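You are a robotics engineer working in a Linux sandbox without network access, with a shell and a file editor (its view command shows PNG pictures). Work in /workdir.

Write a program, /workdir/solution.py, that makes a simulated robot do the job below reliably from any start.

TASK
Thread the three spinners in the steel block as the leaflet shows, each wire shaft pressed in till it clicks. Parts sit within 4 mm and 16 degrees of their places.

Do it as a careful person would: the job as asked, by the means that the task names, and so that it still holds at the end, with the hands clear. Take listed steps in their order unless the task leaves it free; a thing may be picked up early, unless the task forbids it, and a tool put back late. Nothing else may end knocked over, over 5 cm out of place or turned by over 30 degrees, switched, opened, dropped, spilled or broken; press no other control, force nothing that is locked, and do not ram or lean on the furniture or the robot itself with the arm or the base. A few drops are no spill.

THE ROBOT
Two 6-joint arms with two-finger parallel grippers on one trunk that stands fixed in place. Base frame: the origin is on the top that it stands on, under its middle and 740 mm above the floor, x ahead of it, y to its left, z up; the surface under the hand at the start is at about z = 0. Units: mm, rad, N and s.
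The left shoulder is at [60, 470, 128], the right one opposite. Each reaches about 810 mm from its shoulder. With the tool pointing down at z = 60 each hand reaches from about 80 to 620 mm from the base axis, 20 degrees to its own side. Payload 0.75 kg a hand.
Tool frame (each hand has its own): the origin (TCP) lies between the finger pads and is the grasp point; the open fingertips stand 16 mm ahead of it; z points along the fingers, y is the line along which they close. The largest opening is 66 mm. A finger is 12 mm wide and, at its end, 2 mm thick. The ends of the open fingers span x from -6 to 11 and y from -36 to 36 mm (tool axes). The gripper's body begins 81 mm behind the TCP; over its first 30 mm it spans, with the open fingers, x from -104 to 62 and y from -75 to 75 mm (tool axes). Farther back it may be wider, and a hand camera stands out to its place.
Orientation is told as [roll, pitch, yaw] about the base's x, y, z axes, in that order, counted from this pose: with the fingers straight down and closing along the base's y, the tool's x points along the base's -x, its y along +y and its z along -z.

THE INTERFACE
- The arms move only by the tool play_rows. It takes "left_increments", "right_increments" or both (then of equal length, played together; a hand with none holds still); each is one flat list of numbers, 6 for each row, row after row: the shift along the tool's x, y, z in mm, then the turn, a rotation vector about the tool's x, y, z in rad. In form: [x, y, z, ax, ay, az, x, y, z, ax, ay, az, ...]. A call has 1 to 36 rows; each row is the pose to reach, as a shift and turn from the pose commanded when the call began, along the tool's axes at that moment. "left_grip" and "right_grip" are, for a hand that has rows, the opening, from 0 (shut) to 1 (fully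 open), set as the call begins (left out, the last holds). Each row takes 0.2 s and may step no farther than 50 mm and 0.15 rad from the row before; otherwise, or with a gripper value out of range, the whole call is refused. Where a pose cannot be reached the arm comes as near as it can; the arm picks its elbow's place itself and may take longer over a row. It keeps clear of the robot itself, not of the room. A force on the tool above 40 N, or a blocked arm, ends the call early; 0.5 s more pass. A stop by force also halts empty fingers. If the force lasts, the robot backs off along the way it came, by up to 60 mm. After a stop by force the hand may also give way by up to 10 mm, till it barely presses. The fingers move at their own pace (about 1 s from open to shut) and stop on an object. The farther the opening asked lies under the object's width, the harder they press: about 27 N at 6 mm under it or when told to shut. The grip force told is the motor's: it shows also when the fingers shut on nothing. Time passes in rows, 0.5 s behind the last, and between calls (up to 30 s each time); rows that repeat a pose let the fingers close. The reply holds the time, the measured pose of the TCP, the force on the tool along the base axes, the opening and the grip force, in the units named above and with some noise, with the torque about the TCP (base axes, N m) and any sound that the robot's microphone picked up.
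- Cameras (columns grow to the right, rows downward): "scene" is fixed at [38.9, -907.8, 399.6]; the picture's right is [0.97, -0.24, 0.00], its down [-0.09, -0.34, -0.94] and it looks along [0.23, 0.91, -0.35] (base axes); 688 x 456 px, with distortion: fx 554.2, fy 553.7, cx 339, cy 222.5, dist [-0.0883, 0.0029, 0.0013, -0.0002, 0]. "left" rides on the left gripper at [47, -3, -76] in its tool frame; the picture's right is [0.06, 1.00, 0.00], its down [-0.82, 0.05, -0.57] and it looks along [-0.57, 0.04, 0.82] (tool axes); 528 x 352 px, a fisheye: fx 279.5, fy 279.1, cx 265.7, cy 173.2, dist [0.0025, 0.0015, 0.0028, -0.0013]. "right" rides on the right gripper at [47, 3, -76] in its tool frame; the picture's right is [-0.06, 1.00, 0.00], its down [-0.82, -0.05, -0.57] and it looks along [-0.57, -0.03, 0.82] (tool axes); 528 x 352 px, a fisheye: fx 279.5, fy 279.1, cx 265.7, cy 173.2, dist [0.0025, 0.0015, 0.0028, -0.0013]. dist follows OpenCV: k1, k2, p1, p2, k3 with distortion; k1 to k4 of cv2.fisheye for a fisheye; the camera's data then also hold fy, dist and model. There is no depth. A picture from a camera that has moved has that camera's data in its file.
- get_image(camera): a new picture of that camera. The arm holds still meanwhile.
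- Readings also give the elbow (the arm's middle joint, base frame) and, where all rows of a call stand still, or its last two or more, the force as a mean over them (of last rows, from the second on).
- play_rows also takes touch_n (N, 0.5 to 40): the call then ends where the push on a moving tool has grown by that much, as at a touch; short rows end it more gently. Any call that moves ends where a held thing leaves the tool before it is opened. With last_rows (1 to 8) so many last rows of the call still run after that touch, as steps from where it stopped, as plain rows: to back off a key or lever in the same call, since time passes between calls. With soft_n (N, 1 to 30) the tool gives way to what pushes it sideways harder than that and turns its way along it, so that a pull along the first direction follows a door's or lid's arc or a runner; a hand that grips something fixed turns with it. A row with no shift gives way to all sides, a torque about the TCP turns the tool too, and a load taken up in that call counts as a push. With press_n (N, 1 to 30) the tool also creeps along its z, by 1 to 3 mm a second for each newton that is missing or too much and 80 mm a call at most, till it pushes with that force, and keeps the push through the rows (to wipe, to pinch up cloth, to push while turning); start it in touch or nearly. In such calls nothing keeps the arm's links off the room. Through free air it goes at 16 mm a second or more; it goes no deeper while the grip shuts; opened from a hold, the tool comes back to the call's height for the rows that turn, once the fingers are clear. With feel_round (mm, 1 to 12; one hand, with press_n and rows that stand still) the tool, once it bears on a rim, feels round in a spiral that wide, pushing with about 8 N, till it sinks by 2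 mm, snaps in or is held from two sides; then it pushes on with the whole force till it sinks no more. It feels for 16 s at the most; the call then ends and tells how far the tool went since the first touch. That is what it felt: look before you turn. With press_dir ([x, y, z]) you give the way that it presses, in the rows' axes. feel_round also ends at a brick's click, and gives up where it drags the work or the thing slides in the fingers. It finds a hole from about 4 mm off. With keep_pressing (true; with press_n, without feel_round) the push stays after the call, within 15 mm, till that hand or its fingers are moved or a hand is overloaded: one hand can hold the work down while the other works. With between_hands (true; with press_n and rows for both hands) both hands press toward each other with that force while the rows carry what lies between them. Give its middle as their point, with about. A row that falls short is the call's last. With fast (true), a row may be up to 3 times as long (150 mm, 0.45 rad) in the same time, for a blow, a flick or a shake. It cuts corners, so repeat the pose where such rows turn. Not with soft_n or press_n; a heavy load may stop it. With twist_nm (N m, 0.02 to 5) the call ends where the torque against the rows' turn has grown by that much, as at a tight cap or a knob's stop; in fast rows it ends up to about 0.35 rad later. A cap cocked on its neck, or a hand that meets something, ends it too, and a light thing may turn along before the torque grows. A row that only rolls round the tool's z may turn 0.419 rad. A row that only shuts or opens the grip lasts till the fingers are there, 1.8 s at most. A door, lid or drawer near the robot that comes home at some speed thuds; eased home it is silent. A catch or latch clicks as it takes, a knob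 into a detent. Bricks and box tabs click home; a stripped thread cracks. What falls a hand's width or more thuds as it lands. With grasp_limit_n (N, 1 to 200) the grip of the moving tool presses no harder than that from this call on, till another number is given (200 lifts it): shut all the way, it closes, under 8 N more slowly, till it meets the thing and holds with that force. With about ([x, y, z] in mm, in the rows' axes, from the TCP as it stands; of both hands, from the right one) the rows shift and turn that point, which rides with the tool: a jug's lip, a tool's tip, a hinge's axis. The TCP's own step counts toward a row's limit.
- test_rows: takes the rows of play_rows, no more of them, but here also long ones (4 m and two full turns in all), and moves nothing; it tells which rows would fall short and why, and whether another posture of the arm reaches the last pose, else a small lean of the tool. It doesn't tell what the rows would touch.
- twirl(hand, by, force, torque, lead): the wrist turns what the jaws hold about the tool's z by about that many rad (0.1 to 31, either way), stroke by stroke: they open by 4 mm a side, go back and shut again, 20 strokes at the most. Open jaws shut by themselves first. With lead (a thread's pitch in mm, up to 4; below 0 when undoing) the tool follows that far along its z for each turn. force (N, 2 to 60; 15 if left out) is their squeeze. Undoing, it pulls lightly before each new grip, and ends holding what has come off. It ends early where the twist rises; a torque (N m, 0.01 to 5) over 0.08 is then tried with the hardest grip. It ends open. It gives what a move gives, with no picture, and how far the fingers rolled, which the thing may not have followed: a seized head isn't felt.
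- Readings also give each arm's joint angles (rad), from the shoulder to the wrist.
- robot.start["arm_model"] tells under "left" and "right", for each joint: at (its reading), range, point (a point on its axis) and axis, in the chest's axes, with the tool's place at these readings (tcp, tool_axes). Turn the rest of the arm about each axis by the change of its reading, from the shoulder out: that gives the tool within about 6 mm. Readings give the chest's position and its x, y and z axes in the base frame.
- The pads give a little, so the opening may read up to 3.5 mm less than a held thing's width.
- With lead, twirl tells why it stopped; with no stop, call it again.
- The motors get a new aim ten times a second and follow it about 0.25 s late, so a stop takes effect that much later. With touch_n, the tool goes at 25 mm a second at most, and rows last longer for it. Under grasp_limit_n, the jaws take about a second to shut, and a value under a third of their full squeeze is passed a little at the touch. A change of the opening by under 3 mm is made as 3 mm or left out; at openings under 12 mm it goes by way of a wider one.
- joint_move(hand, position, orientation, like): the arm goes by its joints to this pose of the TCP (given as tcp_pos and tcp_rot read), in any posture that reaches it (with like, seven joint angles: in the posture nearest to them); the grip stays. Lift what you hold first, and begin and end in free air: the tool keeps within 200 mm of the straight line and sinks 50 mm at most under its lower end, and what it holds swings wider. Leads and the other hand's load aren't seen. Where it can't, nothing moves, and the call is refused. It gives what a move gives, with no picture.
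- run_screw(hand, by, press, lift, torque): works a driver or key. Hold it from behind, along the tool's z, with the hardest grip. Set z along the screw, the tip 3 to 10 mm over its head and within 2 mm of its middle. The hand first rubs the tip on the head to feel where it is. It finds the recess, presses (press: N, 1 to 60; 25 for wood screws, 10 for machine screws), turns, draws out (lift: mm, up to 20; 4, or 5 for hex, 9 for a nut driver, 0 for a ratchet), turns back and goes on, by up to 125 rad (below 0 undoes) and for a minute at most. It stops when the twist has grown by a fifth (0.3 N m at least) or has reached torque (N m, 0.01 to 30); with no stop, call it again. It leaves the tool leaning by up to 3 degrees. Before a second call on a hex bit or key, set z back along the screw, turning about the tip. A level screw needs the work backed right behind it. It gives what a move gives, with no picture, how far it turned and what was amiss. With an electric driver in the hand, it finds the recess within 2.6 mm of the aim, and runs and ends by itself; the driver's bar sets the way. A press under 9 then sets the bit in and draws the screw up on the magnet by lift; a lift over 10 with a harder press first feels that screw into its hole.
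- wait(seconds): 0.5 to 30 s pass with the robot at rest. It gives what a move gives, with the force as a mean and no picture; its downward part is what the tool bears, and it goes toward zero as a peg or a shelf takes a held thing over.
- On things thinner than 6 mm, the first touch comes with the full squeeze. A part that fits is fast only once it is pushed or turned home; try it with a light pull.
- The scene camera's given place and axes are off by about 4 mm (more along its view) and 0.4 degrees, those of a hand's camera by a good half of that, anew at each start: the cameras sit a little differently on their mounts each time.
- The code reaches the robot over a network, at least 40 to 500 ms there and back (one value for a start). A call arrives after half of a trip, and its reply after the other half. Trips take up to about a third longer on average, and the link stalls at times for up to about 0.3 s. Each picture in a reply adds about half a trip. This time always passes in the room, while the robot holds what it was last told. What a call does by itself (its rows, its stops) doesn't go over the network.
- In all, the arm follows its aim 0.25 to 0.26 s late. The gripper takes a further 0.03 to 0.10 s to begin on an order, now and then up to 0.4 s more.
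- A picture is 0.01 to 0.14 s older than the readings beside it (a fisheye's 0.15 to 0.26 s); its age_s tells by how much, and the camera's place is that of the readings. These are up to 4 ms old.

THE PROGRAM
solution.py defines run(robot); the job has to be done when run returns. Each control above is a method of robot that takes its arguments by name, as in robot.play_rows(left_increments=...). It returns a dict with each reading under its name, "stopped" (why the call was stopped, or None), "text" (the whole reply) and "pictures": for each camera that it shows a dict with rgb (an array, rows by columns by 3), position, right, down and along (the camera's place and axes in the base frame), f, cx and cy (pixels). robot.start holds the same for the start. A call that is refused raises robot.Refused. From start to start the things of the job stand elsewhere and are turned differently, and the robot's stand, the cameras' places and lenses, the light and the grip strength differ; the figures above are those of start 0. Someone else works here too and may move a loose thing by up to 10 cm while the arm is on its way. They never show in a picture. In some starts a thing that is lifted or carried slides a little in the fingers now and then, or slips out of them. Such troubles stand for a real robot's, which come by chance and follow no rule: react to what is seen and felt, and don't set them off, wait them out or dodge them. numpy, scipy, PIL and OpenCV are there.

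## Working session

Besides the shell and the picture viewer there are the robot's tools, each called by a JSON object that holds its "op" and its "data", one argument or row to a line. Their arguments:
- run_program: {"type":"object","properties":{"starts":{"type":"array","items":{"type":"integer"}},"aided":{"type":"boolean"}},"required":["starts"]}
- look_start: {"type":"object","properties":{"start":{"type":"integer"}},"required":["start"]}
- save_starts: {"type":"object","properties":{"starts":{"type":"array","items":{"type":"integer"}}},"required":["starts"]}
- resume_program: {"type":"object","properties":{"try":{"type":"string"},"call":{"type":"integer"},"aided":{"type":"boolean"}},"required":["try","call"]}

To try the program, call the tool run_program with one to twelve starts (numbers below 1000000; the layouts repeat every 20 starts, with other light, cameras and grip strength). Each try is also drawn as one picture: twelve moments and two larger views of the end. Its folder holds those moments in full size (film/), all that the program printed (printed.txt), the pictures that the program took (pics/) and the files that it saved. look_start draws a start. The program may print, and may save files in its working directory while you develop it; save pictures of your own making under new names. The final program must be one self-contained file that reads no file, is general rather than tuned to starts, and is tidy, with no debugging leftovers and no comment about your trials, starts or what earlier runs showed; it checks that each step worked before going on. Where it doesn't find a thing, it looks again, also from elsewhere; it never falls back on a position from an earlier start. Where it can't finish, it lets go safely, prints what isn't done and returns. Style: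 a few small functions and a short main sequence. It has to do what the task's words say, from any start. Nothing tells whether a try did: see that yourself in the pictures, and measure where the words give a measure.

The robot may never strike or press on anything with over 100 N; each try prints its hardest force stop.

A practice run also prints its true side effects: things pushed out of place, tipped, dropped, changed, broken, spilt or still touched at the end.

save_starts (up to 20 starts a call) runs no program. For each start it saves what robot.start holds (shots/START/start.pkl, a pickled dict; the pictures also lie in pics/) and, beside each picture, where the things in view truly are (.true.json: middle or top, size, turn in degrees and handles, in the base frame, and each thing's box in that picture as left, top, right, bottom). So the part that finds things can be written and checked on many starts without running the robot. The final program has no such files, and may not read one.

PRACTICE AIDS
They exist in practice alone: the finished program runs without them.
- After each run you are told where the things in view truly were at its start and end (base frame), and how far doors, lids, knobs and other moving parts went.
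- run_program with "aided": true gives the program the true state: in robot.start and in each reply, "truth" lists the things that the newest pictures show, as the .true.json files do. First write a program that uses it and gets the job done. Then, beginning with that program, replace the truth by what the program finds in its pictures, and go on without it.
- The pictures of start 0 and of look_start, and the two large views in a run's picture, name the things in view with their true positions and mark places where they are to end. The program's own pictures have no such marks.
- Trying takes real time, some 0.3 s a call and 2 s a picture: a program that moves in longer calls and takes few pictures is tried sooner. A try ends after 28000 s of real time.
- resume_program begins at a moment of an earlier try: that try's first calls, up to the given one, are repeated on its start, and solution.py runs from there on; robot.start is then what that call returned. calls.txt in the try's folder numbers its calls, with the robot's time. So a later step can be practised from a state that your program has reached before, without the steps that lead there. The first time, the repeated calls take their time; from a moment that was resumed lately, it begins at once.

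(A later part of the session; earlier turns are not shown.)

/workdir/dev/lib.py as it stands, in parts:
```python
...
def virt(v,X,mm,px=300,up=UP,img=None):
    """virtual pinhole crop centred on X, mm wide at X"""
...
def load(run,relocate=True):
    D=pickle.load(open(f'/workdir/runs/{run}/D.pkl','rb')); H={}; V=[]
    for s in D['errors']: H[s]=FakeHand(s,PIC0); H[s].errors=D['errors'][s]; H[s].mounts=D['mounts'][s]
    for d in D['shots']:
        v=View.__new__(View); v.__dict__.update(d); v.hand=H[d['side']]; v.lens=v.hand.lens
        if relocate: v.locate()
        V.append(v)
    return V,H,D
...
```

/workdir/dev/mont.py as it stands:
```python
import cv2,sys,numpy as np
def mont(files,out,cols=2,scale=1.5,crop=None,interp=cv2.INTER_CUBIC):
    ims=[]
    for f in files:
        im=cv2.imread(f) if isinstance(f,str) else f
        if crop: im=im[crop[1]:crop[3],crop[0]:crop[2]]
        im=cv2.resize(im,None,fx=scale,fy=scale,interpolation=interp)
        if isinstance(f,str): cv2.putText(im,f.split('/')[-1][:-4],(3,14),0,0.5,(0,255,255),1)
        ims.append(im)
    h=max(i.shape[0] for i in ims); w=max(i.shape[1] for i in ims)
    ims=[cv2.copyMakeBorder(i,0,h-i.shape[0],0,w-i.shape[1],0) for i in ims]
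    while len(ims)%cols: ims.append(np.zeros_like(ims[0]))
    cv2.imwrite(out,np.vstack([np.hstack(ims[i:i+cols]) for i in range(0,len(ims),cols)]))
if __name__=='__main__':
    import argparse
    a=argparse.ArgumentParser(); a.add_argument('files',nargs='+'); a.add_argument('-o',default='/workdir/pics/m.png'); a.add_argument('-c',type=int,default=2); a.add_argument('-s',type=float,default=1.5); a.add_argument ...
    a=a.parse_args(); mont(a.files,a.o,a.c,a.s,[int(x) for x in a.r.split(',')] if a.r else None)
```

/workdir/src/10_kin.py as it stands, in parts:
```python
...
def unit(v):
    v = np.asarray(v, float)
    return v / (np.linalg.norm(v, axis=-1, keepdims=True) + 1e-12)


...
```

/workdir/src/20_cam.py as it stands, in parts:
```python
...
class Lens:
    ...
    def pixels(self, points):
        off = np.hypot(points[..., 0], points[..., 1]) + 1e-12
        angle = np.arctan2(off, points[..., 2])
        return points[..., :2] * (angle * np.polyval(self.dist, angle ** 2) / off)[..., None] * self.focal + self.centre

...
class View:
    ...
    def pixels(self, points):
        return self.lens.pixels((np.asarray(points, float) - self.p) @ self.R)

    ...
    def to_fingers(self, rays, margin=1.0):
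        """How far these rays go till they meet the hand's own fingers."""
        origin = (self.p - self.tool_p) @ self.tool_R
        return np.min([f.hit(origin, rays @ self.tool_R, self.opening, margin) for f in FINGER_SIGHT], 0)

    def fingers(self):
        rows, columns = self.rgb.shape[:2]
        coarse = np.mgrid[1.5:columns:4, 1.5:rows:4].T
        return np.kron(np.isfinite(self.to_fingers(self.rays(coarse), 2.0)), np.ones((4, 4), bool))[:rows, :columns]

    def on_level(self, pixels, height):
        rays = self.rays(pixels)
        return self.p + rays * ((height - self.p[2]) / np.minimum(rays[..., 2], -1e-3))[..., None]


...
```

{"op": "run_program", "data": {
  "starts": [0,1,2,3,4,5,6,7,8,9,10,11],
  "aided": true
}}

```text
start 0: the program ran to its end; ended at 121 s after 62 calls; force stops 0; side effects: none; picture: runs/026_start0/film.png
truly, at the start (base frame, mm): steel threading block middle [308.0, 65.0, 11.0], turned 4.0 degrees; spinner skirt middle [263.0, 113.0, 23.0], turned -125.0 degrees; brass bullet weight middle [359.0, 159.0, 25.0], turned 41.0 degrees; spinner bead middle [259.0, -414.0, 26.0], turned -72.0 degrees; spinner bead middle [231.0, -326.0, 26.0], turned -72.0 degrees; spinner blade middle [451.0, -315.0, 8.0], turned 40.0 degrees; spinner bead middle [288.0, -332.0, 26.0], turned -72.0 degrees; spinner skirt middle [321.0, 261.0, 36.0], turned -170.0 degrees; brass bullet weight middle [415.0, 126.0, 7.0], turned 12.0 degrees; spinner bead middle [302.0, -376.0, 26.0], turned -72.0 degrees; spinner blade middle [382.0, -240.0, 17.0], turned 29.0 degrees; spinner bead middle [217.0, -282.0, 26.0], turned -72.0 degrees; spinner skirt middle [352.0, 349.0, 36.0], turned 129.0 degrees; brass bullet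 weight middle [461.0, 239.0, 13.0], turned 157.0 degrees; spinner bead middle [274.0, -289.0, 26.0], turned -72.0 degrees; spinner blade middle [362.0, -445.0, 5.0], turned 117.0 degrees
truly, at the end (base frame, mm): steel threading block middle [308.0, 65.0, 11.0], turned 4.0 degrees; spinner skirt middle [263.0, 113.0, 23.0], turned -125.0 degrees; brass bullet weight middle [359.0, 159.0, 25.0], turned 41.0 degrees; spinner bead middle [259.0, -414.0, 26.0], turned -72.0 degrees; spinner bead middle [231.0, -326.0, 26.0], turned -72.0 degrees; spinner blade middle [451.0, -315.0, 8.0], turned 40.0 degrees; spinner bead middle [288.0, -332.0, 26.0], turned -72.0 degrees; spinner skirt middle [321.0, 261.0, 36.0], turned -170.0 degrees; brass bullet weight middle [415.0, 126.0, 7.0], turned 12.0 degrees; spinner bead middle [302.0, -376.0, 26.0], turned -72.0 degrees; spinner blade middle [382.0, -240.0, 17.0], turned 29.0 degrees; spinner bead middle [217.0, -282.0, 26.0], turned -72.0 degrees; spinner skirt middle [352.0, 349.0, 36.0], turned 129.0 degrees; brass bullet weight middle [461.0, 239.0, 13.0], turned 157.0 degrees; spinner bead middle [274.0, -289.0, 26.0], turned -72.0 degrees; spinner blade middle [362.0, -445.0, 5.0], turned 117.0 degrees
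374 0.25867620875311853 5.607138378 [array([-0.06, -0.16, -0.41, -1.48, -0.58,  1.3 ]), array([-0.03, -0.08, -0.45,  1.57, -2.58,  1.78])]

start 1: the program ran to its end; ended at 118 s after 62 calls; force stops 0; side effects: none; picture: runs/026_start1/film.png
truly, at the start (base frame, mm): steel threading block middle [345.0, -17.0, 11.0], turned -66.0 degrees; spinner skirt middle [294.0, 195.0, 38.0], turned 72.0 degrees; brass bullet weight middle [270.0, 340.0, 25.0], turned 135.0 degrees; spinner bead middle [266.0, -394.0, 26.0], turned -68.0 degrees; spinner bead middle [232.0, -309.0, 26.0], turned -68.0 degrees; spinner blade middle [366.0, -393.0, 9.0], turned 51.0 degrees; spinner bead middle [289.0, -311.0, 26.0], turned -68.0 degrees; spinner skirt middle [373.0, 185.0, 36.0], turned -92.0 degrees; brass bullet weight middle [264.0, 243.0, 25.0], turned -78.0 degrees; spinner bead middle [306.0, -353.0, 26.0], turned -68.0 degrees; spinner blade middle [460.0, -356.0, 7.0], turned 113.0 degrees; spinner bead middle [214.0, -266.0, 26.0], turned -68.0 degrees; spinner skirt middle [396.0, 338.0, 36.0], turned -42.0 degrees; brass bullet weight middle [324.0, 276.0, 25.0], turned -171.0 degrees; spinner bead middle [271.0, -268.0, 26.0], turned -68.0 degrees; spinner blade middle [385.0, -197.0, 9.0], turned 111.0 degrees
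truly, at the end (base frame, mm): steel threading block middle [345.0, -17.0, 11.0], turned -66.0 degrees; spinner skirt middle [294.0, 195.0, 38.0], turned 72.0 degrees; brass bullet weight middle [270.0, 340.0, 25.0], turned 135.0 degrees; spinner bead middle [266.0, -394.0, 26.0], turned -68.0 degrees; spinner bead middle [232.0, -309.0, 26.0], turned -68.0 degrees; spinner blade middle [366.0, -393.0, 9.0], turned 51.0 degrees; spinner bead middle [289.0, -311.0, 26.0], turned -68.0 degrees; spinner skirt middle [373.0, 185.0, 36.0], turned -92.0 degrees; brass bullet weight middle [264.0, 243.0, 25.0], turned -78.0 degrees; spinner bead middle [306.0, -353.0, 26.0], turned -68.0 degrees; spinner blade middle [460.0, -356.0, 7.0], turned 113.0 degrees; spinner bead middle [214.0, -266.0, 26.0], turned -68.0 degrees; spinner skirt middle [396.0, 338.0, 36.0], turned -42.0 degrees; brass bullet weight middle [324.0, 276.0, 25.0], turned -171.0 degrees; spinner bead middle [271.0, -268.0, 26.0], turned -68.0 degrees; spinner blade middle [385.0, -197.0, 9.0], turned 111.0 degrees
341 0.2758360171497646 4.8874657070000005 [array([ 1.63, -0.27, -0.05, -3.  , -0.17,  1.37]), array([-0.93, -0.43, -0.51,  1.32,  4.  , -2.57])]

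start 2: the program ran to its end; ended at 111 s after 62 calls; force stops 0; side effects: none; picture: runs/026_start2/film.png
truly, at the start (base frame, mm): steel threading block middle [313.0, 48.0, 11.0], turned -23.0 degrees; spinner skirt middle [293.0, 269.0, 36.0], turned 6.0 degrees; brass bullet weight middle [252.0, 342.0, 25.0], turned -144.0 degrees; spinner bead middle [168.0, -346.0, 26.0], turned -80.0 degrees; spinner bead middle [151.0, -255.0, 26.0], turned -80.0 degrees; spinner blade middle [334.0, -238.0, 9.0], turned 99.0 degrees; spinner bead middle [206.0, -268.0, 26.0], turned -80.0 degrees; spinner skirt middle [359.0, 93.0, 12.0], turned 71.0 degrees; brass bullet weight middle [307.0, 401.0, 25.0], turned 108.0 degrees; spinner bead middle [215.0, -314.0, 26.0], turned -80.0 degrees; spinner blade middle [341.0, -295.0, 9.0], turned 152.0 degrees; spinner bead middle [143.0, -210.0, 26.0], turned -80.0 degrees; spinner skirt middle [226.0, 242.0, 36.0], turned 12.0 degrees; brass bullet weight middle [343.0, 398.0, 25.0], turned 19.0 degrees; spinner bead middle [198.0, -223.0, 26.0], turned -80.0 degrees; spinner blade middle [302.0, -108.0, 5.0], turned 171.0 degrees
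truly, at the end (base frame, mm): steel threading block middle [313.0, 48.0, 11.0], turned -23.0 degrees; spinner skirt middle [293.0, 269.0, 36.0], turned 6.0 degrees; brass bullet weight middle [252.0, 342.0, 25.0], turned -144.0 degrees; spinner bead middle [168.0, -346.0, 26.0], turned -80.0 degrees; spinner bead middle [151.0, -255.0, 26.0], turned -80.0 degrees; spinner blade middle [334.0, -238.0, 9.0], turned 99.0 degrees; spinner bead middle [206.0, -268.0, 26.0], turned -80.0 degrees; spinner skirt middle [359.0, 93.0, 12.0], turned 71.0 degrees; brass bullet weight middle [307.0, 401.0, 25.0], turned 108.0 degrees; spinner bead middle [215.0, -314.0, 26.0], turned -80.0 degrees; spinner blade middle [341.0, -295.0, 9.0], turned 152.0 degrees; spinner bead middle [143.0, -210.0, 26.0], turned -80.0 degrees; spinner skirt middle [226.0, 242.0, 36.0], turned 12.0 degrees; brass bullet weight middle [343.0, 398.0, 25.0], turned 19.0 degrees; spinner bead middle [198.0, -223.0, 26.0], turned -80.0 degrees; spinner blade middle [302.0, -108.0, 5.0], turned 171.0 degrees
386 0.24874051185504864 5.503277299 [array([ 0.74,  0.02, -0.3 , -0.05, -2.09,  0.53]), array([-0.54, -0.1 , -0.21, -0.89,  1.61,  2.12])]

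start 3: the program ran to its end; ended at 113 s after 62 calls; force stops 0; side effects: none; picture: runs/026_start3/film.png
truly, at the start (base frame, mm): steel threading block middle [302.0, -6.0, 11.0], turned -135.0 degrees; spinner skirt middle [332.0, 230.0, 36.0], turned -129.0 degrees; brass bullet weight middle [385.0, 300.0, 25.0], turned -45.0 degrees; spinner bead middle [227.0, -322.0, 26.0], turned -85.0 degrees; spinner bead middle [220.0, -231.0, 26.0], turned -85.0 degrees; spinner blade middle [346.0, -216.0, 20.0], turned -65.0 degrees; spinner bead middle [274.0, -249.0, 26.0], turned -85.0 degrees; spinner skirt middle [407.0, 104.0, 12.0], turned -3.0 degrees; brass bullet weight middle [303.0, 295.0, 25.0], turned -44.0 degrees; spinner bead middle [277.0, -295.0, 26.0], turned -85.0 degrees; spinner blade middle [394.0, -266.0, 17.0], turned 15.0 degrees; spinner bead middle [216.0, -185.0, 26.0], turned -85.0 degrees; spinner skirt middle [310.0, 347.0, 36.0], turned -46.0 degrees; brass bullet weight middle [461.0, 246.0, 7.0], turned 87.0 degrees; spinner bead middle [270.0, -203.0, 26.0], turned -85.0 degrees; spinner blade middle [451.0, -163.0, 8.0], turned -6.0 degrees
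truly, at the end (base frame, mm): steel threading block middle [302.0, -6.0, 11.0], turned -135.0 degrees; spinner skirt middle [332.0, 230.0, 36.0], turned -129.0 degrees; brass bullet weight middle [385.0, 300.0, 25.0], turned -45.0 degrees; spinner bead middle [227.0, -322.0, 26.0], turned -85.0 degrees; spinner bead middle [220.0, -231.0, 26.0], turned -85.0 degrees; spinner blade middle [346.0, -216.0, 20.0], turned -65.0 degrees; spinner bead middle [274.0, -249.0, 26.0], turned -85.0 degrees; spinner skirt middle [407.0, 104.0, 12.0], turned -3.0 degrees; brass bullet weight middle [303.0, 295.0, 25.0], turned -44.0 degrees; spinner bead middle [277.0, -295.0, 26.0], turned -85.0 degrees; spinner blade middle [394.0, -266.0, 17.0], turned 15.0 degrees; spinner bead middle [216.0, -185.0, 26.0], turned -85.0 degrees; spinner skirt middle [310.0, 347.0, 36.0], turned -46.0 degrees; brass bullet weight middle [461.0, 246.0, 7.0], turned 87.0 degrees; spinner bead middle [270.0, -203.0, 26.0], turned -85.0 degrees; spinner blade middle [451.0, -163.0, 8.0], turned -6.0 degrees
335 0.25922490217091637 5.023004479000001 [array([ 0.98,  0.26, -0.18, -1.76,  0.78,  1.44]), array([-0.68, -0.17,  0.3 ,  1.2 ,  2.25, -0.57])]

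start 4: the program ran to its end; ended at 124 s after 62 calls; force stops 0; side effects: none; picture: runs/026_start4/film.png
truly, at the start (base frame, mm): steel threading block middle [319.0, -45.0, 11.0], turned 140.0 degrees; spinner skirt middle [391.0, 244.0, 36.0], turned 79.0 degrees; brass bullet weight middle [402.0, 331.0, 25.0], turned 113.0 degrees; spinner bead middle [198.0, -369.0, 26.0], turned -82.0 degrees; spinner bead middle [186.0, -278.0, 26.0], turned -82.0 degrees; spinner blade middle [365.0, -281.0, 11.0], turned -85.0 degrees; spinner bead middle [241.0, -294.0, 26.0], turned -82.0 degrees; spinner skirt middle [242.0, 168.0, 36.0], turned 56.0 degrees; brass bullet weight middle [471.0, 178.0, 7.0], turned 90.0 degrees; spinner bead middle [247.0, -339.0, 26.0], turned -82.0 degrees; spinner blade middle [375.0, -196.0, 9.0], turned 83.0 degrees; spinner bead middle [180.0, -232.0, 26.0], turned -82.0 degrees; spinner skirt middle [302.0, 433.0, 12.0], turned -161.0 degrees; brass bullet weight middle [261.0, 241.0, 25.0], turned 22.0 degrees; spinner bead middle [235.0, -248.0, 26.0], turned -82.0 degrees; spinner blade middle [276.0, -219.0, 17.0], turned 173.0 degrees
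truly, at the end (base frame, mm): steel threading block middle [319.0, -45.0, 11.0], turned 140.0 degrees; spinner skirt middle [391.0, 244.0, 36.0], turned 79.0 degrees; brass bullet weight middle [402.0, 331.0, 25.0], turned 113.0 degrees; spinner bead middle [198.0, -369.0, 26.0], turned -82.0 degrees; spinner bead middle [186.0, -278.0, 26.0], turned -82.0 degrees; spinner blade middle [365.0, -281.0, 11.0], turned -85.0 degrees; spinner bead middle [241.0, -294.0, 26.0], turned -82.0 degrees; spinner skirt middle [242.0, 168.0, 36.0], turned 56.0 degrees; brass bullet weight middle [471.0, 178.0, 7.0], turned 90.0 degrees; spinner bead middle [247.0, -339.0, 26.0], turned -82.0 degrees; spinner blade middle [375.0, -196.0, 9.0], turned 83.0 degrees; spinner bead middle [180.0, -232.0, 26.0], turned -82.0 degrees; spinner skirt middle [302.0, 433.0, 12.0], turned -161.0 degrees; brass bullet weight middle [261.0, 241.0, 25.0], turned 22.0 degrees; spinner bead middle [235.0, -248.0, 26.0], turned -82.0 degrees; spinner blade middle [276.0, -219.0, 17.0], turned 173.0 degrees
441 0.25396951866909334 5.8404751390000005 [array([ 0.71, -0.08, -0.28, -1.35, -0.06, -2.21]), array([ 0.67, -0.06,  0.03, -2.39,  0.33, -0.42])]

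start 5: the program ran to its end; ended at 122 s after 62 calls; force stops 0; side effects: none; picture: runs/026_start5/film.png
truly, at the start (base frame, mm): steel threading block middle [241.0, 111.0, 11.0], turned 164.0 degrees; spinner skirt middle [353.0, 376.0, 36.0], turned -98.0 degrees; brass bullet weight middle [421.0, 274.0, 13.0], turned 79.0 degrees; spinner bead middle [214.0, -334.0, 26.0], turned -64.0 degrees; spinner bead middle [173.0, -251.0, 26.0], turned -64.0 degrees; spinner blade middle [347.0, -162.0, 9.0], turned 129.0 degrees; spinner bead middle [230.0, -249.0, 26.0], turned -64.0 degrees; spinner skirt middle [205.0, 265.0, 36.0], turned 89.0 degrees; brass bullet weight middle [349.0, 309.0, 25.0], turned -165.0 degrees; spinner bead middle [250.0, -290.0, 26.0], turned -64.0 degrees; spinner blade middle [304.0, -317.0, 12.0], turned -131.0 degrees; spinner bead middle [153.0, -210.0, 26.0], turned -64.0 degrees; spinner skirt middle [265.0, 475.0, 12.0], turned -19.0 degrees; brass bullet weight middle [423.0, 387.0, 13.0], turned -109.0 degrees; spinner bead middle [210.0, -207.0, 26.0], turned -64.0 degrees; spinner blade middle [247.0, -172.0, 17.0], turned -118.0 degrees
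truly, at the end (base frame, mm): steel threading block middle [241.0, 111.0, 11.0], turned 164.0 degrees; spinner skirt middle [353.0, 376.0, 36.0], turned -98.0 degrees; brass bullet weight middle [421.0, 274.0, 13.0], turned 79.0 degrees; spinner bead middle [214.0, -334.0, 26.0], turned -64.0 degrees; spinner bead middle [173.0, -251.0, 26.0], turned -64.0 degrees; spinner blade middle [347.0, -162.0, 9.0], turned 129.0 degrees; spinner bead middle [230.0, -249.0, 26.0], turned -64.0 degrees; spinner skirt middle [205.0, 265.0, 36.0], turned 89.0 degrees; brass bullet weight middle [349.0, 309.0, 25.0], turned -165.0 degrees; spinner bead middle [250.0, -290.0, 26.0], turned -64.0 degrees; spinner blade middle [304.0, -317.0, 12.0], turned -131.0 degrees; spinner bead middle [153.0, -210.0, 26.0], turned -64.0 degrees; spinner skirt middle [265.0, 475.0, 12.0], turned -19.0 degrees; brass bullet weight middle [423.0, 387.0, 13.0], turned -109.0 degrees; spinner bead middle [210.0, -207.0, 26.0], turned -64.0 degrees; spinner blade middle [247.0, -172.0, 17.0], turned -118.0 degrees
408 0.25620326408141514 5.650613497999999 [array([ 0.91, -0.06,  0.21, -2.82, -1.05, -0.15]), array([ 1.45,  0.34, -0.31, -3.29, -1.29, -0.51])]

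start 6: the program ran to its end; ended at 111 s after 62 calls; force stops 0; side effects: none; picture: runs/026_start6/film.png
truly, at the start (base frame, mm): steel threading block middle [250.0, -11.0, 11.0], turned 176.0 degrees; spinner skirt middle [310.0, 305.0, 41.0], turned -90.0 degrees; brass bullet weight middle [310.0, 219.0, 25.0], turned -109.0 degrees; spinner bead middle [153.0, -301.0, 26.0], turned -87.0 degrees; spinner bead middle [149.0, -209.0, 26.0], turned -87.0 degrees; spinner blade middle [282.0, -259.0, 17.0], turned -134.0 degrees; spinner bead middle [202.0, -230.0, 26.0], turned -87.0 degrees; spinner skirt middle [228.0, 478.0, 12.0], turned -42.0 degrees; brass bullet weight middle [446.0, 320.0, 7.0], turned -86.0 degrees; spinner bead middle [204.0, -275.0, 26.0], turned -87.0 degrees; spinner blade middle [259.0, -142.0, 17.0], turned -82.0 degrees; spinner bead middle [147.0, -163.0, 26.0], turned -87.0 degrees; spinner skirt middle [215.0, 239.0, 36.0], turned -10.0 degrees; brass bullet weight middle [400.0, 197.0, 13.0], turned -175.0 degrees; spinner bead middle [200.0, -184.0, 26.0], turned -87.0 degrees; spinner blade middle [203.0, -319.0, 17.0], turned -72.0 degrees
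truly, at the end (base frame, mm): steel threading block middle [250.0, -11.0, 11.0], turned 176.0 degrees; spinner skirt middle [310.0, 305.0, 41.0], turned -90.0 degrees; brass bullet weight middle [310.0, 219.0, 25.0], turned -109.0 degrees; spinner bead middle [153.0, -301.0, 26.0], turned -87.0 degrees; spinner bead middle [149.0, -209.0, 26.0], turned -87.0 degrees; spinner blade middle [282.0, -259.0, 17.0], turned -134.0 degrees; spinner bead middle [202.0, -230.0, 26.0], turned -87.0 degrees; spinner skirt middle [228.0, 478.0, 12.0], turned -42.0 degrees; brass bullet weight middle [446.0, 320.0, 7.0], turned -86.0 degrees; spinner bead middle [204.0, -275.0, 26.0], turned -87.0 degrees; spinner blade middle [259.0, -142.0, 17.0], turned -82.0 degrees; spinner bead middle [147.0, -163.0, 26.0], turned -87.0 degrees; spinner skirt middle [215.0, 239.0, 36.0], turned -10.0 degrees; brass bullet weight middle [400.0, 197.0, 13.0], turned -175.0 degrees; spinner bead middle [200.0, -184.0, 26.0], turned -87.0 degrees; spinner blade middle [203.0, -319.0, 17.0], turned -72.0 degrees
407 0.26622903376032003 5.198674648 [array([ 1.13,  0.19, -0.68, -2.88, -0.15,  1.76]), array([ 0.63, -0.14,  0.12, -1.57, -1.31,  0.51])]

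start 7: the program ran to its end; ended at 133 s after 62 calls; force stops 0; side effects: none; picture: runs/026_start7/film.png
truly, at the start (base frame, mm): steel threading block middle [308.0, 54.0, 11.0], turned -165.0 degrees; spinner skirt middle [416.0, 314.0, 36.0], turned 83.0 degrees; brass bullet weight middle [362.0, 215.0, 25.0], turned 56.0 degrees; spinner bead middle [197.0, -255.0, 26.0], turned -117.0 degrees; spinner bead middle [238.0, -173.0, 26.0], turned -117.0 degrees; spinner blade middle [405.0, -298.0, 5.0], turned -29.0 degrees; spinner bead middle [274.0, -217.0, 26.0], turned -117.0 degrees; spinner skirt middle [340.0, 313.0, 36.0], turned 144.0 degrees; brass bullet weight middle [472.0, 419.0, 7.0], turned 14.0 degrees; spinner bead middle [254.0, -258.0, 26.0], turned -117.0 degrees; spinner blade middle [333.0, -222.0, 17.0], turned 130.0 degrees; spinner bead middle [259.0, -132.0, 26.0], turned -117.0 degrees; spinner skirt middle [354.0, 476.0, 12.0], turned -86.0 degrees; brass bullet weight middle [283.0, 221.0, 25.0], turned 175.0 degrees; spinner bead middle [295.0, -175.0, 26.0], turned -117.0 degrees; spinner blade middle [390.0, -185.0, 16.0], turned -30.0 degrees
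truly, at the end (base frame, mm): steel threading block middle [308.0, 54.0, 11.0], turned -165.0 degrees; spinner skirt middle [416.0, 314.0, 36.0], turned 83.0 degrees; brass bullet weight middle [362.0, 215.0, 25.0], turned 56.0 degrees; spinner bead middle [197.0, -255.0, 26.0], turned -117.0 degrees; spinner bead middle [238.0, -173.0, 26.0], turned -117.0 degrees; spinner blade middle [405.0, -298.0, 5.0], turned -29.0 degrees; spinner bead middle [274.0, -217.0, 26.0], turned -117.0 degrees; spinner skirt middle [340.0, 313.0, 36.0], turned 144.0 degrees; brass bullet weight middle [472.0, 419.0, 7.0], turned 14.0 degrees; spinner bead middle [254.0, -258.0, 26.0], turned -117.0 degrees; spinner blade middle [333.0, -222.0, 17.0], turned 130.0 degrees; spinner bead middle [259.0, -132.0, 26.0], turned -117.0 degrees; spinner skirt middle [354.0, 476.0, 12.0], turned -86.0 degrees; brass bullet weight middle [283.0, 221.0, 25.0], turned 175.0 degrees; spinner bead middle [295.0, -175.0, 26.0], turned -117.0 degrees; spinner bead middle [218.0, -214.0, 26.0], turned -117.0 degrees
389 0.24268045766413826 4.410505949 [array([-1.33, -0.04,  0.13,  1.31,  1.57,  0.89]), array([ 0.27,  0.12, -0.09,  1.49, -2.03, -0.24])]

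start 8: the program ran to its end; ended at 119 s after 62 calls; force stops 0; side effects: none; picture: runs/026_start8/film.png
truly, at the start (base frame, mm): steel threading block middle [317.0, 50.0, 11.0], turned 13.0 degrees; spinner skirt middle [205.0, 333.0, 36.0], turned 21.0 degrees; brass bullet weight middle [225.0, 208.0, 25.0], turned 143.0 degrees; spinner bead middle [186.0, -357.0, 26.0], turned -67.0 degrees; spinner bead middle [150.0, -273.0, 26.0], turned -67.0 degrees; spinner blade middle [175.0, -112.0, 5.0], turned -133.0 degrees; spinner bead middle [207.0, -274.0, 26.0], turned -67.0 degrees; spinner skirt middle [276.0, 160.0, 36.0], turned -80.0 degrees; brass bullet weight middle [347.0, 198.0, 25.0], turned 102.0 degrees; spinner bead middle [225.0, -316.0, 26.0], turned -67.0 degrees; spinner blade middle [403.0, -327.0, 8.0], turned -34.0 degrees; spinner bead middle [133.0, -230.0, 26.0], turned -67.0 degrees; spinner skirt middle [288.0, 332.0, 36.0], turned -12.0 degrees; brass bullet weight middle [376.0, 131.0, 7.0], turned 6.0 degrees; spinner bead middle [190.0, -231.0, 26.0], turned -67.0 degrees; spinner blade middle [241.0, -131.0, 9.0], turned -136.0 degrees
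truly, at the end (base frame, mm): steel threading block middle [317.0, 50.0, 11.0], turned 13.0 degrees; spinner skirt middle [205.0, 333.0, 36.0], turned 21.0 degrees; brass bullet weight middle [225.0, 208.0, 25.0], turned 143.0 degrees; spinner bead middle [186.0, -357.0, 26.0], turned -67.0 degrees; spinner bead middle [150.0, -273.0, 26.0], turned -67.0 degrees; spinner blade middle [175.0, -112.0, 5.0], turned -133.0 degrees; spinner bead middle [207.0, -274.0, 26.0], turned -67.0 degrees; spinner skirt middle [276.0, 160.0, 36.0], turned -80.0 degrees; brass bullet weight middle [347.0, 198.0, 25.0], turned 102.0 degrees; spinner bead middle [225.0, -316.0, 26.0], turned -67.0 degrees; spinner blade middle [403.0, -327.0, 8.0], turned -34.0 degrees; spinner bead middle [133.0, -230.0, 26.0], turned -67.0 degrees; spinner skirt middle [288.0, 332.0, 36.0], turned -12.0 degrees; brass bullet weight middle [376.0, 131.0, 7.0], turned 6.0 degrees; spinner bead middle [190.0, -231.0, 26.0], turned -67.0 degrees; spinner blade middle [241.0, -131.0, 9.0], turned -136.0 degrees
415 0.22752847230503576 5.285221238 [array([ 1.01, -0.13,  0.03, -2.76, -0.3 , -0.9 ]), array([ 0.93,  0.35, -0.64, -1.92,  0.04, -0.63])]

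start 9: the program ran to its end; ended at 110 s after 62 calls; force stops 0; side effects: none; picture: runs/026_start9/film.png
truly, at the start (base frame, mm): steel threading block middle [331.0, -10.0, 11.0], turned 166.0 degrees; spinner skirt middle [266.0, 299.0, 36.0], turned -100.0 degrees; brass bullet weight middle [303.0, 200.0, 25.0], turned 59.0 degrees; spinner bead middle [232.0, -376.0, 26.0], turned -96.0 degrees; spinner bead middle [241.0, -284.0, 26.0], turned -96.0 degrees; spinner blade middle [340.0, -329.0, 17.0], turned 2.0 degrees; spinner bead middle [290.0, -312.0, 26.0], turned -96.0 degrees; spinner skirt middle [350.0, 166.0, 41.0], turned -83.0 degrees; brass bullet weight middle [342.0, 354.0, 7.0], turned 177.0 degrees; spinner bead middle [286.0, -358.0, 26.0], turned -96.0 degrees; spinner blade middle [430.0, -370.0, 9.0], turned 58.0 degrees; spinner bead middle [246.0, -238.0, 26.0], turned -96.0 degrees; spinner skirt middle [378.0, 410.0, 12.0], turned -26.0 degrees; brass bullet weight middle [354.0, 287.0, 25.0], turned 12.0 degrees; spinner bead middle [295.0, -267.0, 26.0], turned -96.0 degrees; spinner blade middle [281.0, -387.0, 17.0], turned 143.0 degrees
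truly, at the end (base frame, mm): steel threading block middle [331.0, -10.0, 11.0], turned 166.0 degrees; spinner skirt middle [266.0, 299.0, 36.0], turned -100.0 degrees; brass bullet weight middle [303.0, 200.0, 25.0], turned 59.0 degrees; spinner bead middle [232.0, -376.0, 26.0], turned -96.0 degrees; spinner bead middle [241.0, -284.0, 26.0], turned -96.0 degrees; spinner blade middle [340.0, -329.0, 17.0], turned 2.0 degrees; spinner bead middle [290.0, -312.0, 26.0], turned -96.0 degrees; spinner skirt middle [350.0, 166.0, 41.0], turned -83.0 degrees; brass bullet weight middle [342.0, 354.0, 7.0], turned 177.0 degrees; spinner bead middle [286.0, -358.0, 26.0], turned -96.0 degrees; spinner blade middle [430.0, -370.0, 9.0], turned 58.0 degrees; spinner bead middle [246.0, -238.0, 26.0], turned -96.0 degrees; spinner skirt middle [378.0, 410.0, 12.0], turned -26.0 degrees; brass bullet weight middle [354.0, 287.0, 25.0], turned 12.0 degrees; spinner bead middle [295.0, -267.0, 26.0], turned -96.0 degrees; spinner blade middle [281.0, -387.0, 17.0], turned 143.0 degrees
435 0.24476926989318282 5.831423479 [array([ 0.43,  0.1 ,  0.18, -2.45,  1.13, -1.93]), array([ 0.17,  0.02,  0.06,  1.02, -0.79, -1.71])]

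start 10: the program ran to its end; ended at 110 s after 62 calls; force stops 0; side effects: none; picture: runs/026_start10/film.png
truly, at the start (base frame, mm): steel threading block middle [393.0, 45.0, 11.0], turned 74.0 degrees; spinner skirt middle [311.0, 467.0, 12.0], turned -165.0 degrees; brass bullet weight middle [344.0, 353.0, 25.0], turned -73.0 degrees; spinner bead middle [271.0, -297.0, 26.0], turned -87.0 degrees; spinner bead middle [266.0, -205.0, 26.0], turned -87.0 degrees; spinner blade middle [482.0, -229.0, 8.0], turned -11.0 degrees; spinner bead middle [319.0, -226.0, 26.0], turned -87.0 degrees; spinner skirt middle [297.0, 279.0, 36.0], turned -83.0 degrees; brass bullet weight middle [473.0, 213.0, 25.0], turned -85.0 degrees; spinner bead middle [321.0, -272.0, 26.0], turned -87.0 degrees; spinner blade middle [418.0, -324.0, 9.0], turned -68.0 degrees; spinner bead middle [264.0, -159.0, 26.0], turned -87.0 degrees; spinner skirt middle [389.0, 263.0, 36.0], turned -144.0 degrees; brass bullet weight middle [389.0, 356.0, 25.0], turned -40.0 degrees; spinner bead middle [317.0, -180.0, 26.0], turned -87.0 degrees; spinner blade middle [462.0, -186.0, 9.0], turned 119.0 degrees
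truly, at the end (base frame, mm): steel threading block middle [393.0, 45.0, 11.0], turned 74.0 degrees; spinner skirt middle [311.0, 467.0, 12.0], turned -165.0 degrees; brass bullet weight middle [344.0, 353.0, 25.0], turned -73.0 degrees; spinner bead middle [271.0, -297.0, 26.0], turned -87.0 degrees; spinner bead middle [266.0, -205.0, 26.0], turned -87.0 degrees; spinner blade middle [482.0, -229.0, 8.0], turned -11.0 degrees; spinner bead middle [319.0, -226.0, 26.0], turned -87.0 degrees; spinner skirt middle [297.0, 279.0, 36.0], turned -83.0 degrees; brass bullet weight middle [473.0, 213.0, 25.0], turned -85.0 degrees; spinner bead middle [321.0, -272.0, 26.0], turned -87.0 degrees; spinner blade middle [418.0, -324.0, 9.0], turned -68.0 degrees; spinner bead middle [264.0, -159.0, 26.0], turned -87.0 degrees; spinner skirt middle [389.0, 263.0, 36.0], turned -144.0 degrees; brass bullet weight middle [389.0, 356.0, 25.0], turned -40.0 degrees; spinner bead middle [317.0, -180.0, 26.0], turned -87.0 degrees; spinner blade middle [462.0, -186.0, 9.0], turned 119.0 degrees
465 0.2882477190151327 5.742332059 [array([-1.97,  0.1 , -0.07,  5.19, -0.18, -0.66]), array([ 0.33, -0.14,  0.5 , -1.18, -1.62, -2.78])]

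start 11: the program ran to its end; ended at 115 s after 62 calls; force stops 0; side effects: none; picture: runs/026_start11/film.png
truly, at the start (base frame, mm): steel threading block middle [259.0, -56.0, 11.0], turned -155.0 degrees; spinner skirt middle [135.0, 120.0, 12.0], turned 119.0 degrees; brass bullet weight middle [283.0, 147.0, 13.0], turned 64.0 degrees; spinner bead middle [254.0, -336.0, 26.0], turned -91.0 degrees; spinner bead middle [255.0, -244.0, 26.0], turned -91.0 degrees; spinner blade middle [360.0, -348.0, 17.0], turned 11.0 degrees; spinner bead middle [307.0, -267.0, 26.0], turned -91.0 degrees; spinner skirt middle [346.0, 202.0, 36.0], turned 14.0 degrees; brass bullet weight middle [243.0, 211.0, 25.0], turned -18.0 degrees; spinner bead middle [306.0, -313.0, 26.0], turned -91.0 degrees; spinner blade middle [246.0, -403.0, 5.0], turned -4.0 degrees; spinner bead middle [256.0, -198.0, 26.0], turned -91.0 degrees; spinner skirt middle [406.0, 435.0, 12.0], turned -178.0 degrees; brass bullet weight middle [249.0, 285.0, 25.0], turned -57.0 degrees; spinner bead middle [308.0, -221.0, 26.0], turned -91.0 degrees; spinner blade middle [348.0, -212.0, 17.0], turned 170.0 degrees
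truly, at the end (base frame, mm): steel threading block middle [259.0, -56.0, 11.0], turned -155.0 degrees; spinner skirt middle [135.0, 120.0, 12.0], turned 119.0 degrees; brass bullet weight middle [283.0, 147.0, 13.0], turned 64.0 degrees; spinner bead middle [254.0, -336.0, 26.0], turned -91.0 degrees; spinner bead middle [255.0, -244.0, 26.0], turned -91.0 degrees; spinner blade middle [360.0, -348.0, 17.0], turned 11.0 degrees; spinner bead middle [307.0, -267.0, 26.0], turned -91.0 degrees; spinner skirt middle [346.0, 202.0, 36.0], turned 14.0 degrees; brass bullet weight middle [243.0, 211.0, 25.0], turned -18.0 degrees; spinner bead middle [306.0, -313.0, 26.0], turned -91.0 degrees; spinner blade middle [246.0, -403.0, 5.0], turned -4.0 degrees; spinner bead middle [256.0, -198.0, 26.0], turned -91.0 degrees; spinner skirt middle [406.0, 435.0, 12.0], turned -178.0 degrees; brass bullet weight middle [249.0, 285.0, 25.0], turned -57.0 degrees; spinner bead middle [308.0, -221.0, 26.0], turned -91.0 degrees; spinner blade middle [348.0, -212.0, 17.0], turned 170.0 degrees
479 0.28251612055475633 5.794494849 [array([ 0.14, -0.22, -0.19,  1.48, -3.56, -3.18]), array([-0.4 , -0.14,  0.03, -1.01, -0.69,  1.64])]
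```

```bash
cd /workdir; cd dev && cat > t11.py <<'E'
from lib import *
def mosaic(V,z,res=2.):
    X=np.mgrid[560:60:-res,620:-560:-res].transpose(1,2,0); G=np.dstack([X,np.full(X.shape[:2],z)]); S=[];W=[]
    for v in V:
        u=v.pixels(G).astype(np.float32); im=cv2.remap(v.rgb,u[...,0],u[...,1],cv2.INTER_LINEAR).astype(np.float32)
        ok=cv2.remap((~v.fingers()).astype(np.uint8),u[...,0],u[...,1],cv2.INTER_NEAREST)>0
        d=np.linalg.norm(G-v.p,axis=-1); ok&=d<470
        im[~ok]=np.nan; S.append(im)
    S=np.sort(np.array(S),0); n=np.isfinite(S[...,0]).sum(0)
    return np.nan_to_num(np.take_along_axis(S,(np.maximum(n-1,0)//2)[None,...,None],0)[0]),n
ims=[]
for s in range(12):
    V,H,D=load('026_start%d'%s); m,n=mosaic(V,12.); ims.append(m[...,::-1].astype(np.uint8))
    if s==0: cv2.imwrite('../pics/n.png',(n*20).astype(np.uint8)); print(n[::25,::30])
mont(ims,'../pics/m.png',3,0.9)
E
python3 t11.py
```

```text
[[  1   1   2   3   5   3   4   6   6   6   6   6   7   6   5   4   5   4   3   1]
 [  0   1   3   5   7   7   7   7   7   9   9  10   6   8   7   5   7   5   4   1]
 [  0   0   3   5   7   8   9  10  10  12  11  11  10  10   8   9   7   5   4   1]
 [  0   2   4   6   8  10  10  12  11  14  14  13  12  12  10  10   9   5   4   2]
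 [  1   2   4   6   9  11  10  11  11  12  14  12  11  11  10  11   9   6   4   2]
 [  2   1   3   6   6   9   8  10   9  11  12  10  10  10   8   8   8   6   5   2]
 [  2   3   4   4   5   7   8   9  10  11   9   9  11  10   9   8   6   4   5   4]
 [  3   3   3   3   3   6   8   9  11   9   9   8  10  11   9   7   4   4   3   3]
 [  1   2   3   3   3   6   8   8  10   8  10   8   9   8   9   8   4   4   3   3]
 [  0   0   2   2   1   3   3   7   8   6   5   3   6   6   5   5   2   3   2   1]]
```

View /workdir/pics/m.png

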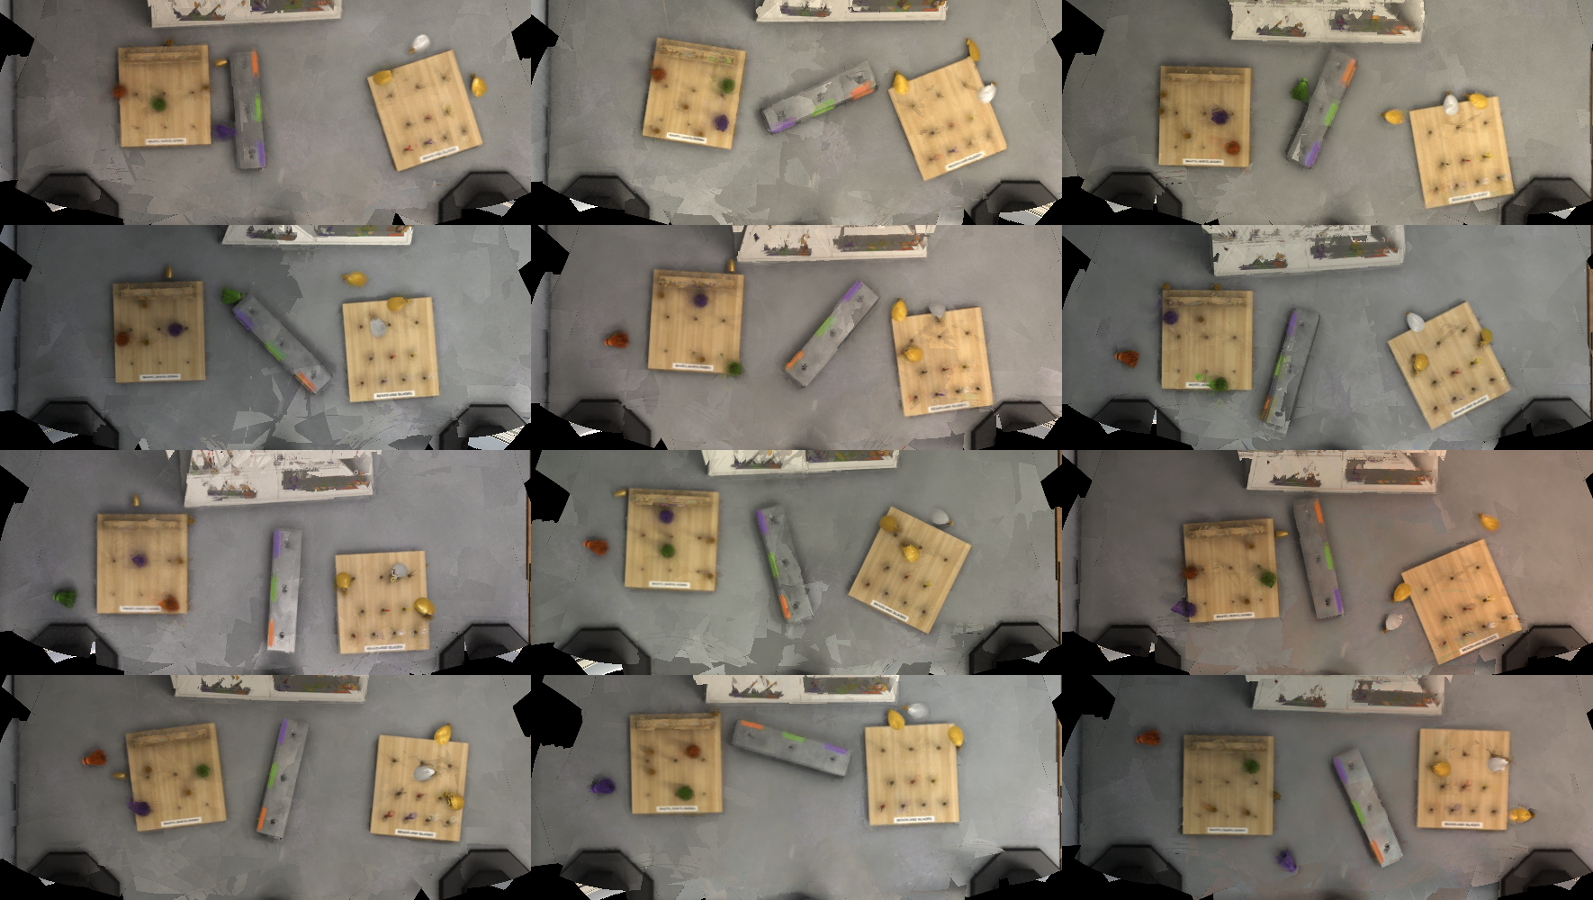

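```bash
cd /workdir/dev && cat > t12.py <<'E'
from lib import *
ims=[]
for s in range(12):
    V,H,D=load('026_start%d'%s)
    for sd in (-1,1):
        g=[]
        for v in V:
            if v.hand.side!=sd: continue
            u=np.mgrid[4:528:8,4:352:8].T.reshape(-1,2); X=v.on_level(u,0); ok=(abs(X[:,0]-280)<180)&(abs(X[:,1])<480)&~v.fingers()[u[:,1],u[:,0]]
            c=v.rgb[u[ok,1],u[ok,0]].astype(float); c=c[(c[:,0]<1.35*c[:,2])]
            g.append(np.median(c,0))
        g=np.array(g); H[sd].grey=np.median(g,0); print(s,sd,H[sd].grey,g[:,1].astype(int))
    row=[]
    for t in sorted(D['truth'],key=lambda t:t['name']):
        if 'block' in t['name'] or 'bead' in t['name']: continue
        X=np.array(t['centre']); c=[v for v in V if np.isinf(v.to_fingers(unit(X-v.p)[None],6))[0] and (abs(v.pixels(X)-[264,176])<[240,150]).all()]
        v=min(c,key=lambda v:np.linalg.norm(v.p-X)); im,_=virt(v,X,80,130)
        row.append(np.clip(im*(125/v.hand.grey[::-1]),0,255).astype(np.uint8))
    row=(row+[row[0]*0]*9)[:9]
    X=np.mean([t['centre'] for t in D['truth'] if 'bead' in t['name']],0); c=[v for v in V if np.isinf(v.to_fingers(unit(X-v.p)[None],14))[0] and (abs(v.pixels(X)-[264,176])<[200,110]).all()]
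    v=min(c,key=lambda v:np.linalg.norm(v.p-X)); row.append(np.clip(virt(v,X,170,130)[0]*(125/v.hand.grey[::-1]),0,255).astype(np.uint8))
    ims+=row
mont(ims,'../pics/m.png',10,1.0)
E
python3 t12.py
```

```text
0 -1 [ nan  nan  nan] [                 144                  139                   97                  117                  127                   98                  103                  104 -9223372036854775808                  138
                  117                  111                  108                  118]
0 1 [ nan  nan  nan] [                 105                  116                  130                  128                  113                  134                  142                  121 -9223372036854775808                  137
                  125                  138                  118                  127]
numpy/_core/fromnumeric.py:3860: RuntimeWarning: Mean of empty slice.
  return _methods._mean(a, axis=axis, dtype=dtype,
numpy/_core/_methods.py:136: RuntimeWarning: invalid value encountered in divide
  ret = um.true_divide(
/workdir/dev/t12.py:12: RuntimeWarning: invalid value encountered in cast
  g=np.array(g); H[sd].grey=np.median(g,0); print(s,sd,H[sd].grey,g[:,1].astype(int))
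/workdir/dev/t12.py:18: RuntimeWarning: invalid value encountered in cast
  row.append(np.clip(im*(125/v.hand.grey[::-1]),0,255).astype(np.uint8))
Traceback (most recent call last):
  File "/workdir/dev/t12.py", line 21, in <module>
    v=min(c,key=lambda v:np.linalg.norm(v.p-X)); row.append(np.clip(virt(v,X,170,130)[0]*(125/v.hand.grey[::-1]),0,255).astype(np.uint8))
ValueError: min() iterable argument is empty
```

View /workdir/pics/m.png

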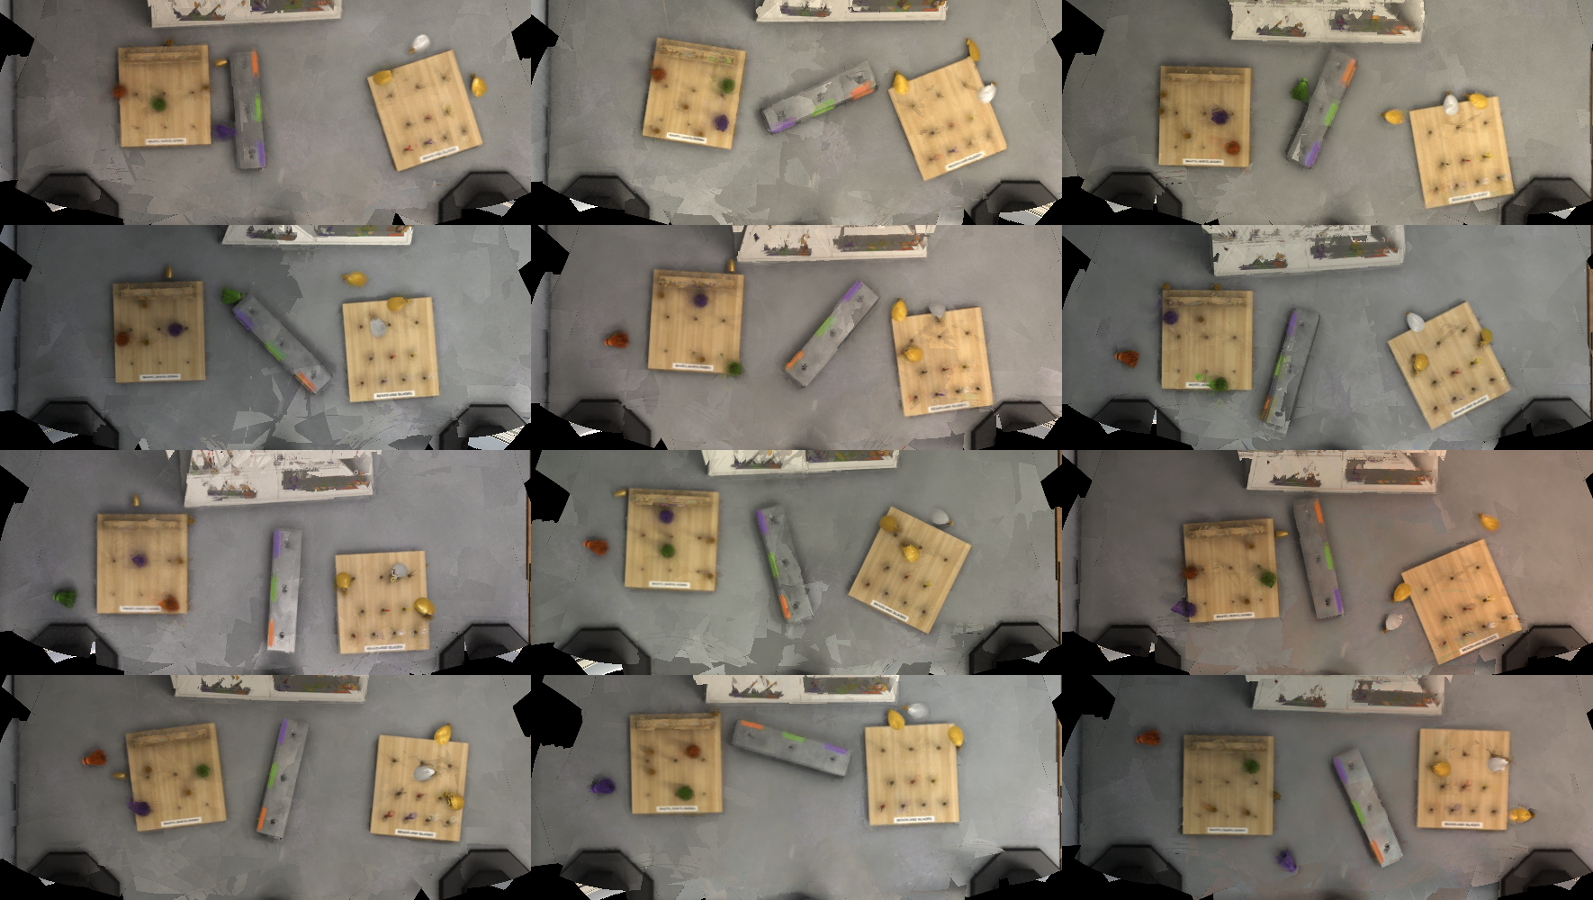

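```bash
cd /workdir/dev && sed -i 's/g.append(np.median(c,0))/g.append(np.median(c,0) if len(c)>20 else [np.nan]*3)/; s/H\[sd\].grey=np.median(g,0); print(s,sd,H\[sd\].grey,g\[:,1\].astype(int))/H[sd].grey=np.nanmedian(g,0); print(s,sd,H[sd].grey,np.nanstd(g[:,1]).round(),np.nanstd(np.log(g[:,0]\/g[:,2])).round(3))/; s/\[None\],14))\[0\] and (abs(v.pixels(X)-\[264,176\])<\[200,110\])/[None],6))[0] and (abs(v.pixels(X)-[264,176])<[220,140])/' t12.py && python3 t12.py
```

```text
0 -1 [ 124.   117.   109.5] 15.0 0.009
0 1 [ 132.  127.  121.] 10.0 0.004
1 -1 [ 157.  153.  139.] 12.0 0.01
1 1 [ 143.  137.  124.] 10.0 0.006
2 -1 [ 128.  124.  112.] 7.0 0.01
2 1 [ 151.  146.  132.] 8.0 0.006
3 -1 [ 88.  89.  89.] 6.0 0.009
3 1 [ 132.  133.  131.] 9.0 0.006
4 -1 [ 132.  126.  118.] 6.0 0.008
4 1 [ 148.  138.  130.] 11.0 0.006
5 -1 [ 119.  119.  113.] 15.0 0.008
5 1 [ 126.  127.  123.] 11.0 0.004
6 -1 [ 133.   129.   128.5] 10.0 0.007
6 1 [ 130.  127.  127.] 11.0 0.008
7 -1 [ 141.  141.  131.] 9.0 0.006
7 1 [ 114.  113.  106.] 10.0 0.005
8 -1 [ 103.   96.   90.] 9.0 0.007
8 1 [ 136.   116.   103.5] 10.0 0.006
9 -1 [ 111.  107.  101.] 9.0 0.009
9 1 [ 122.  120.  115.] 8.0 0.004
10 -1 [ 131.  129.  120.] 9.0 0.007
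10 1 [ 145.  146.  143.] 11.0 0.008
11 -1 [ 96.  97.  95.] 9.0 0.01
11 1 [ 122.  110.  102.] 7.0 0.005
```

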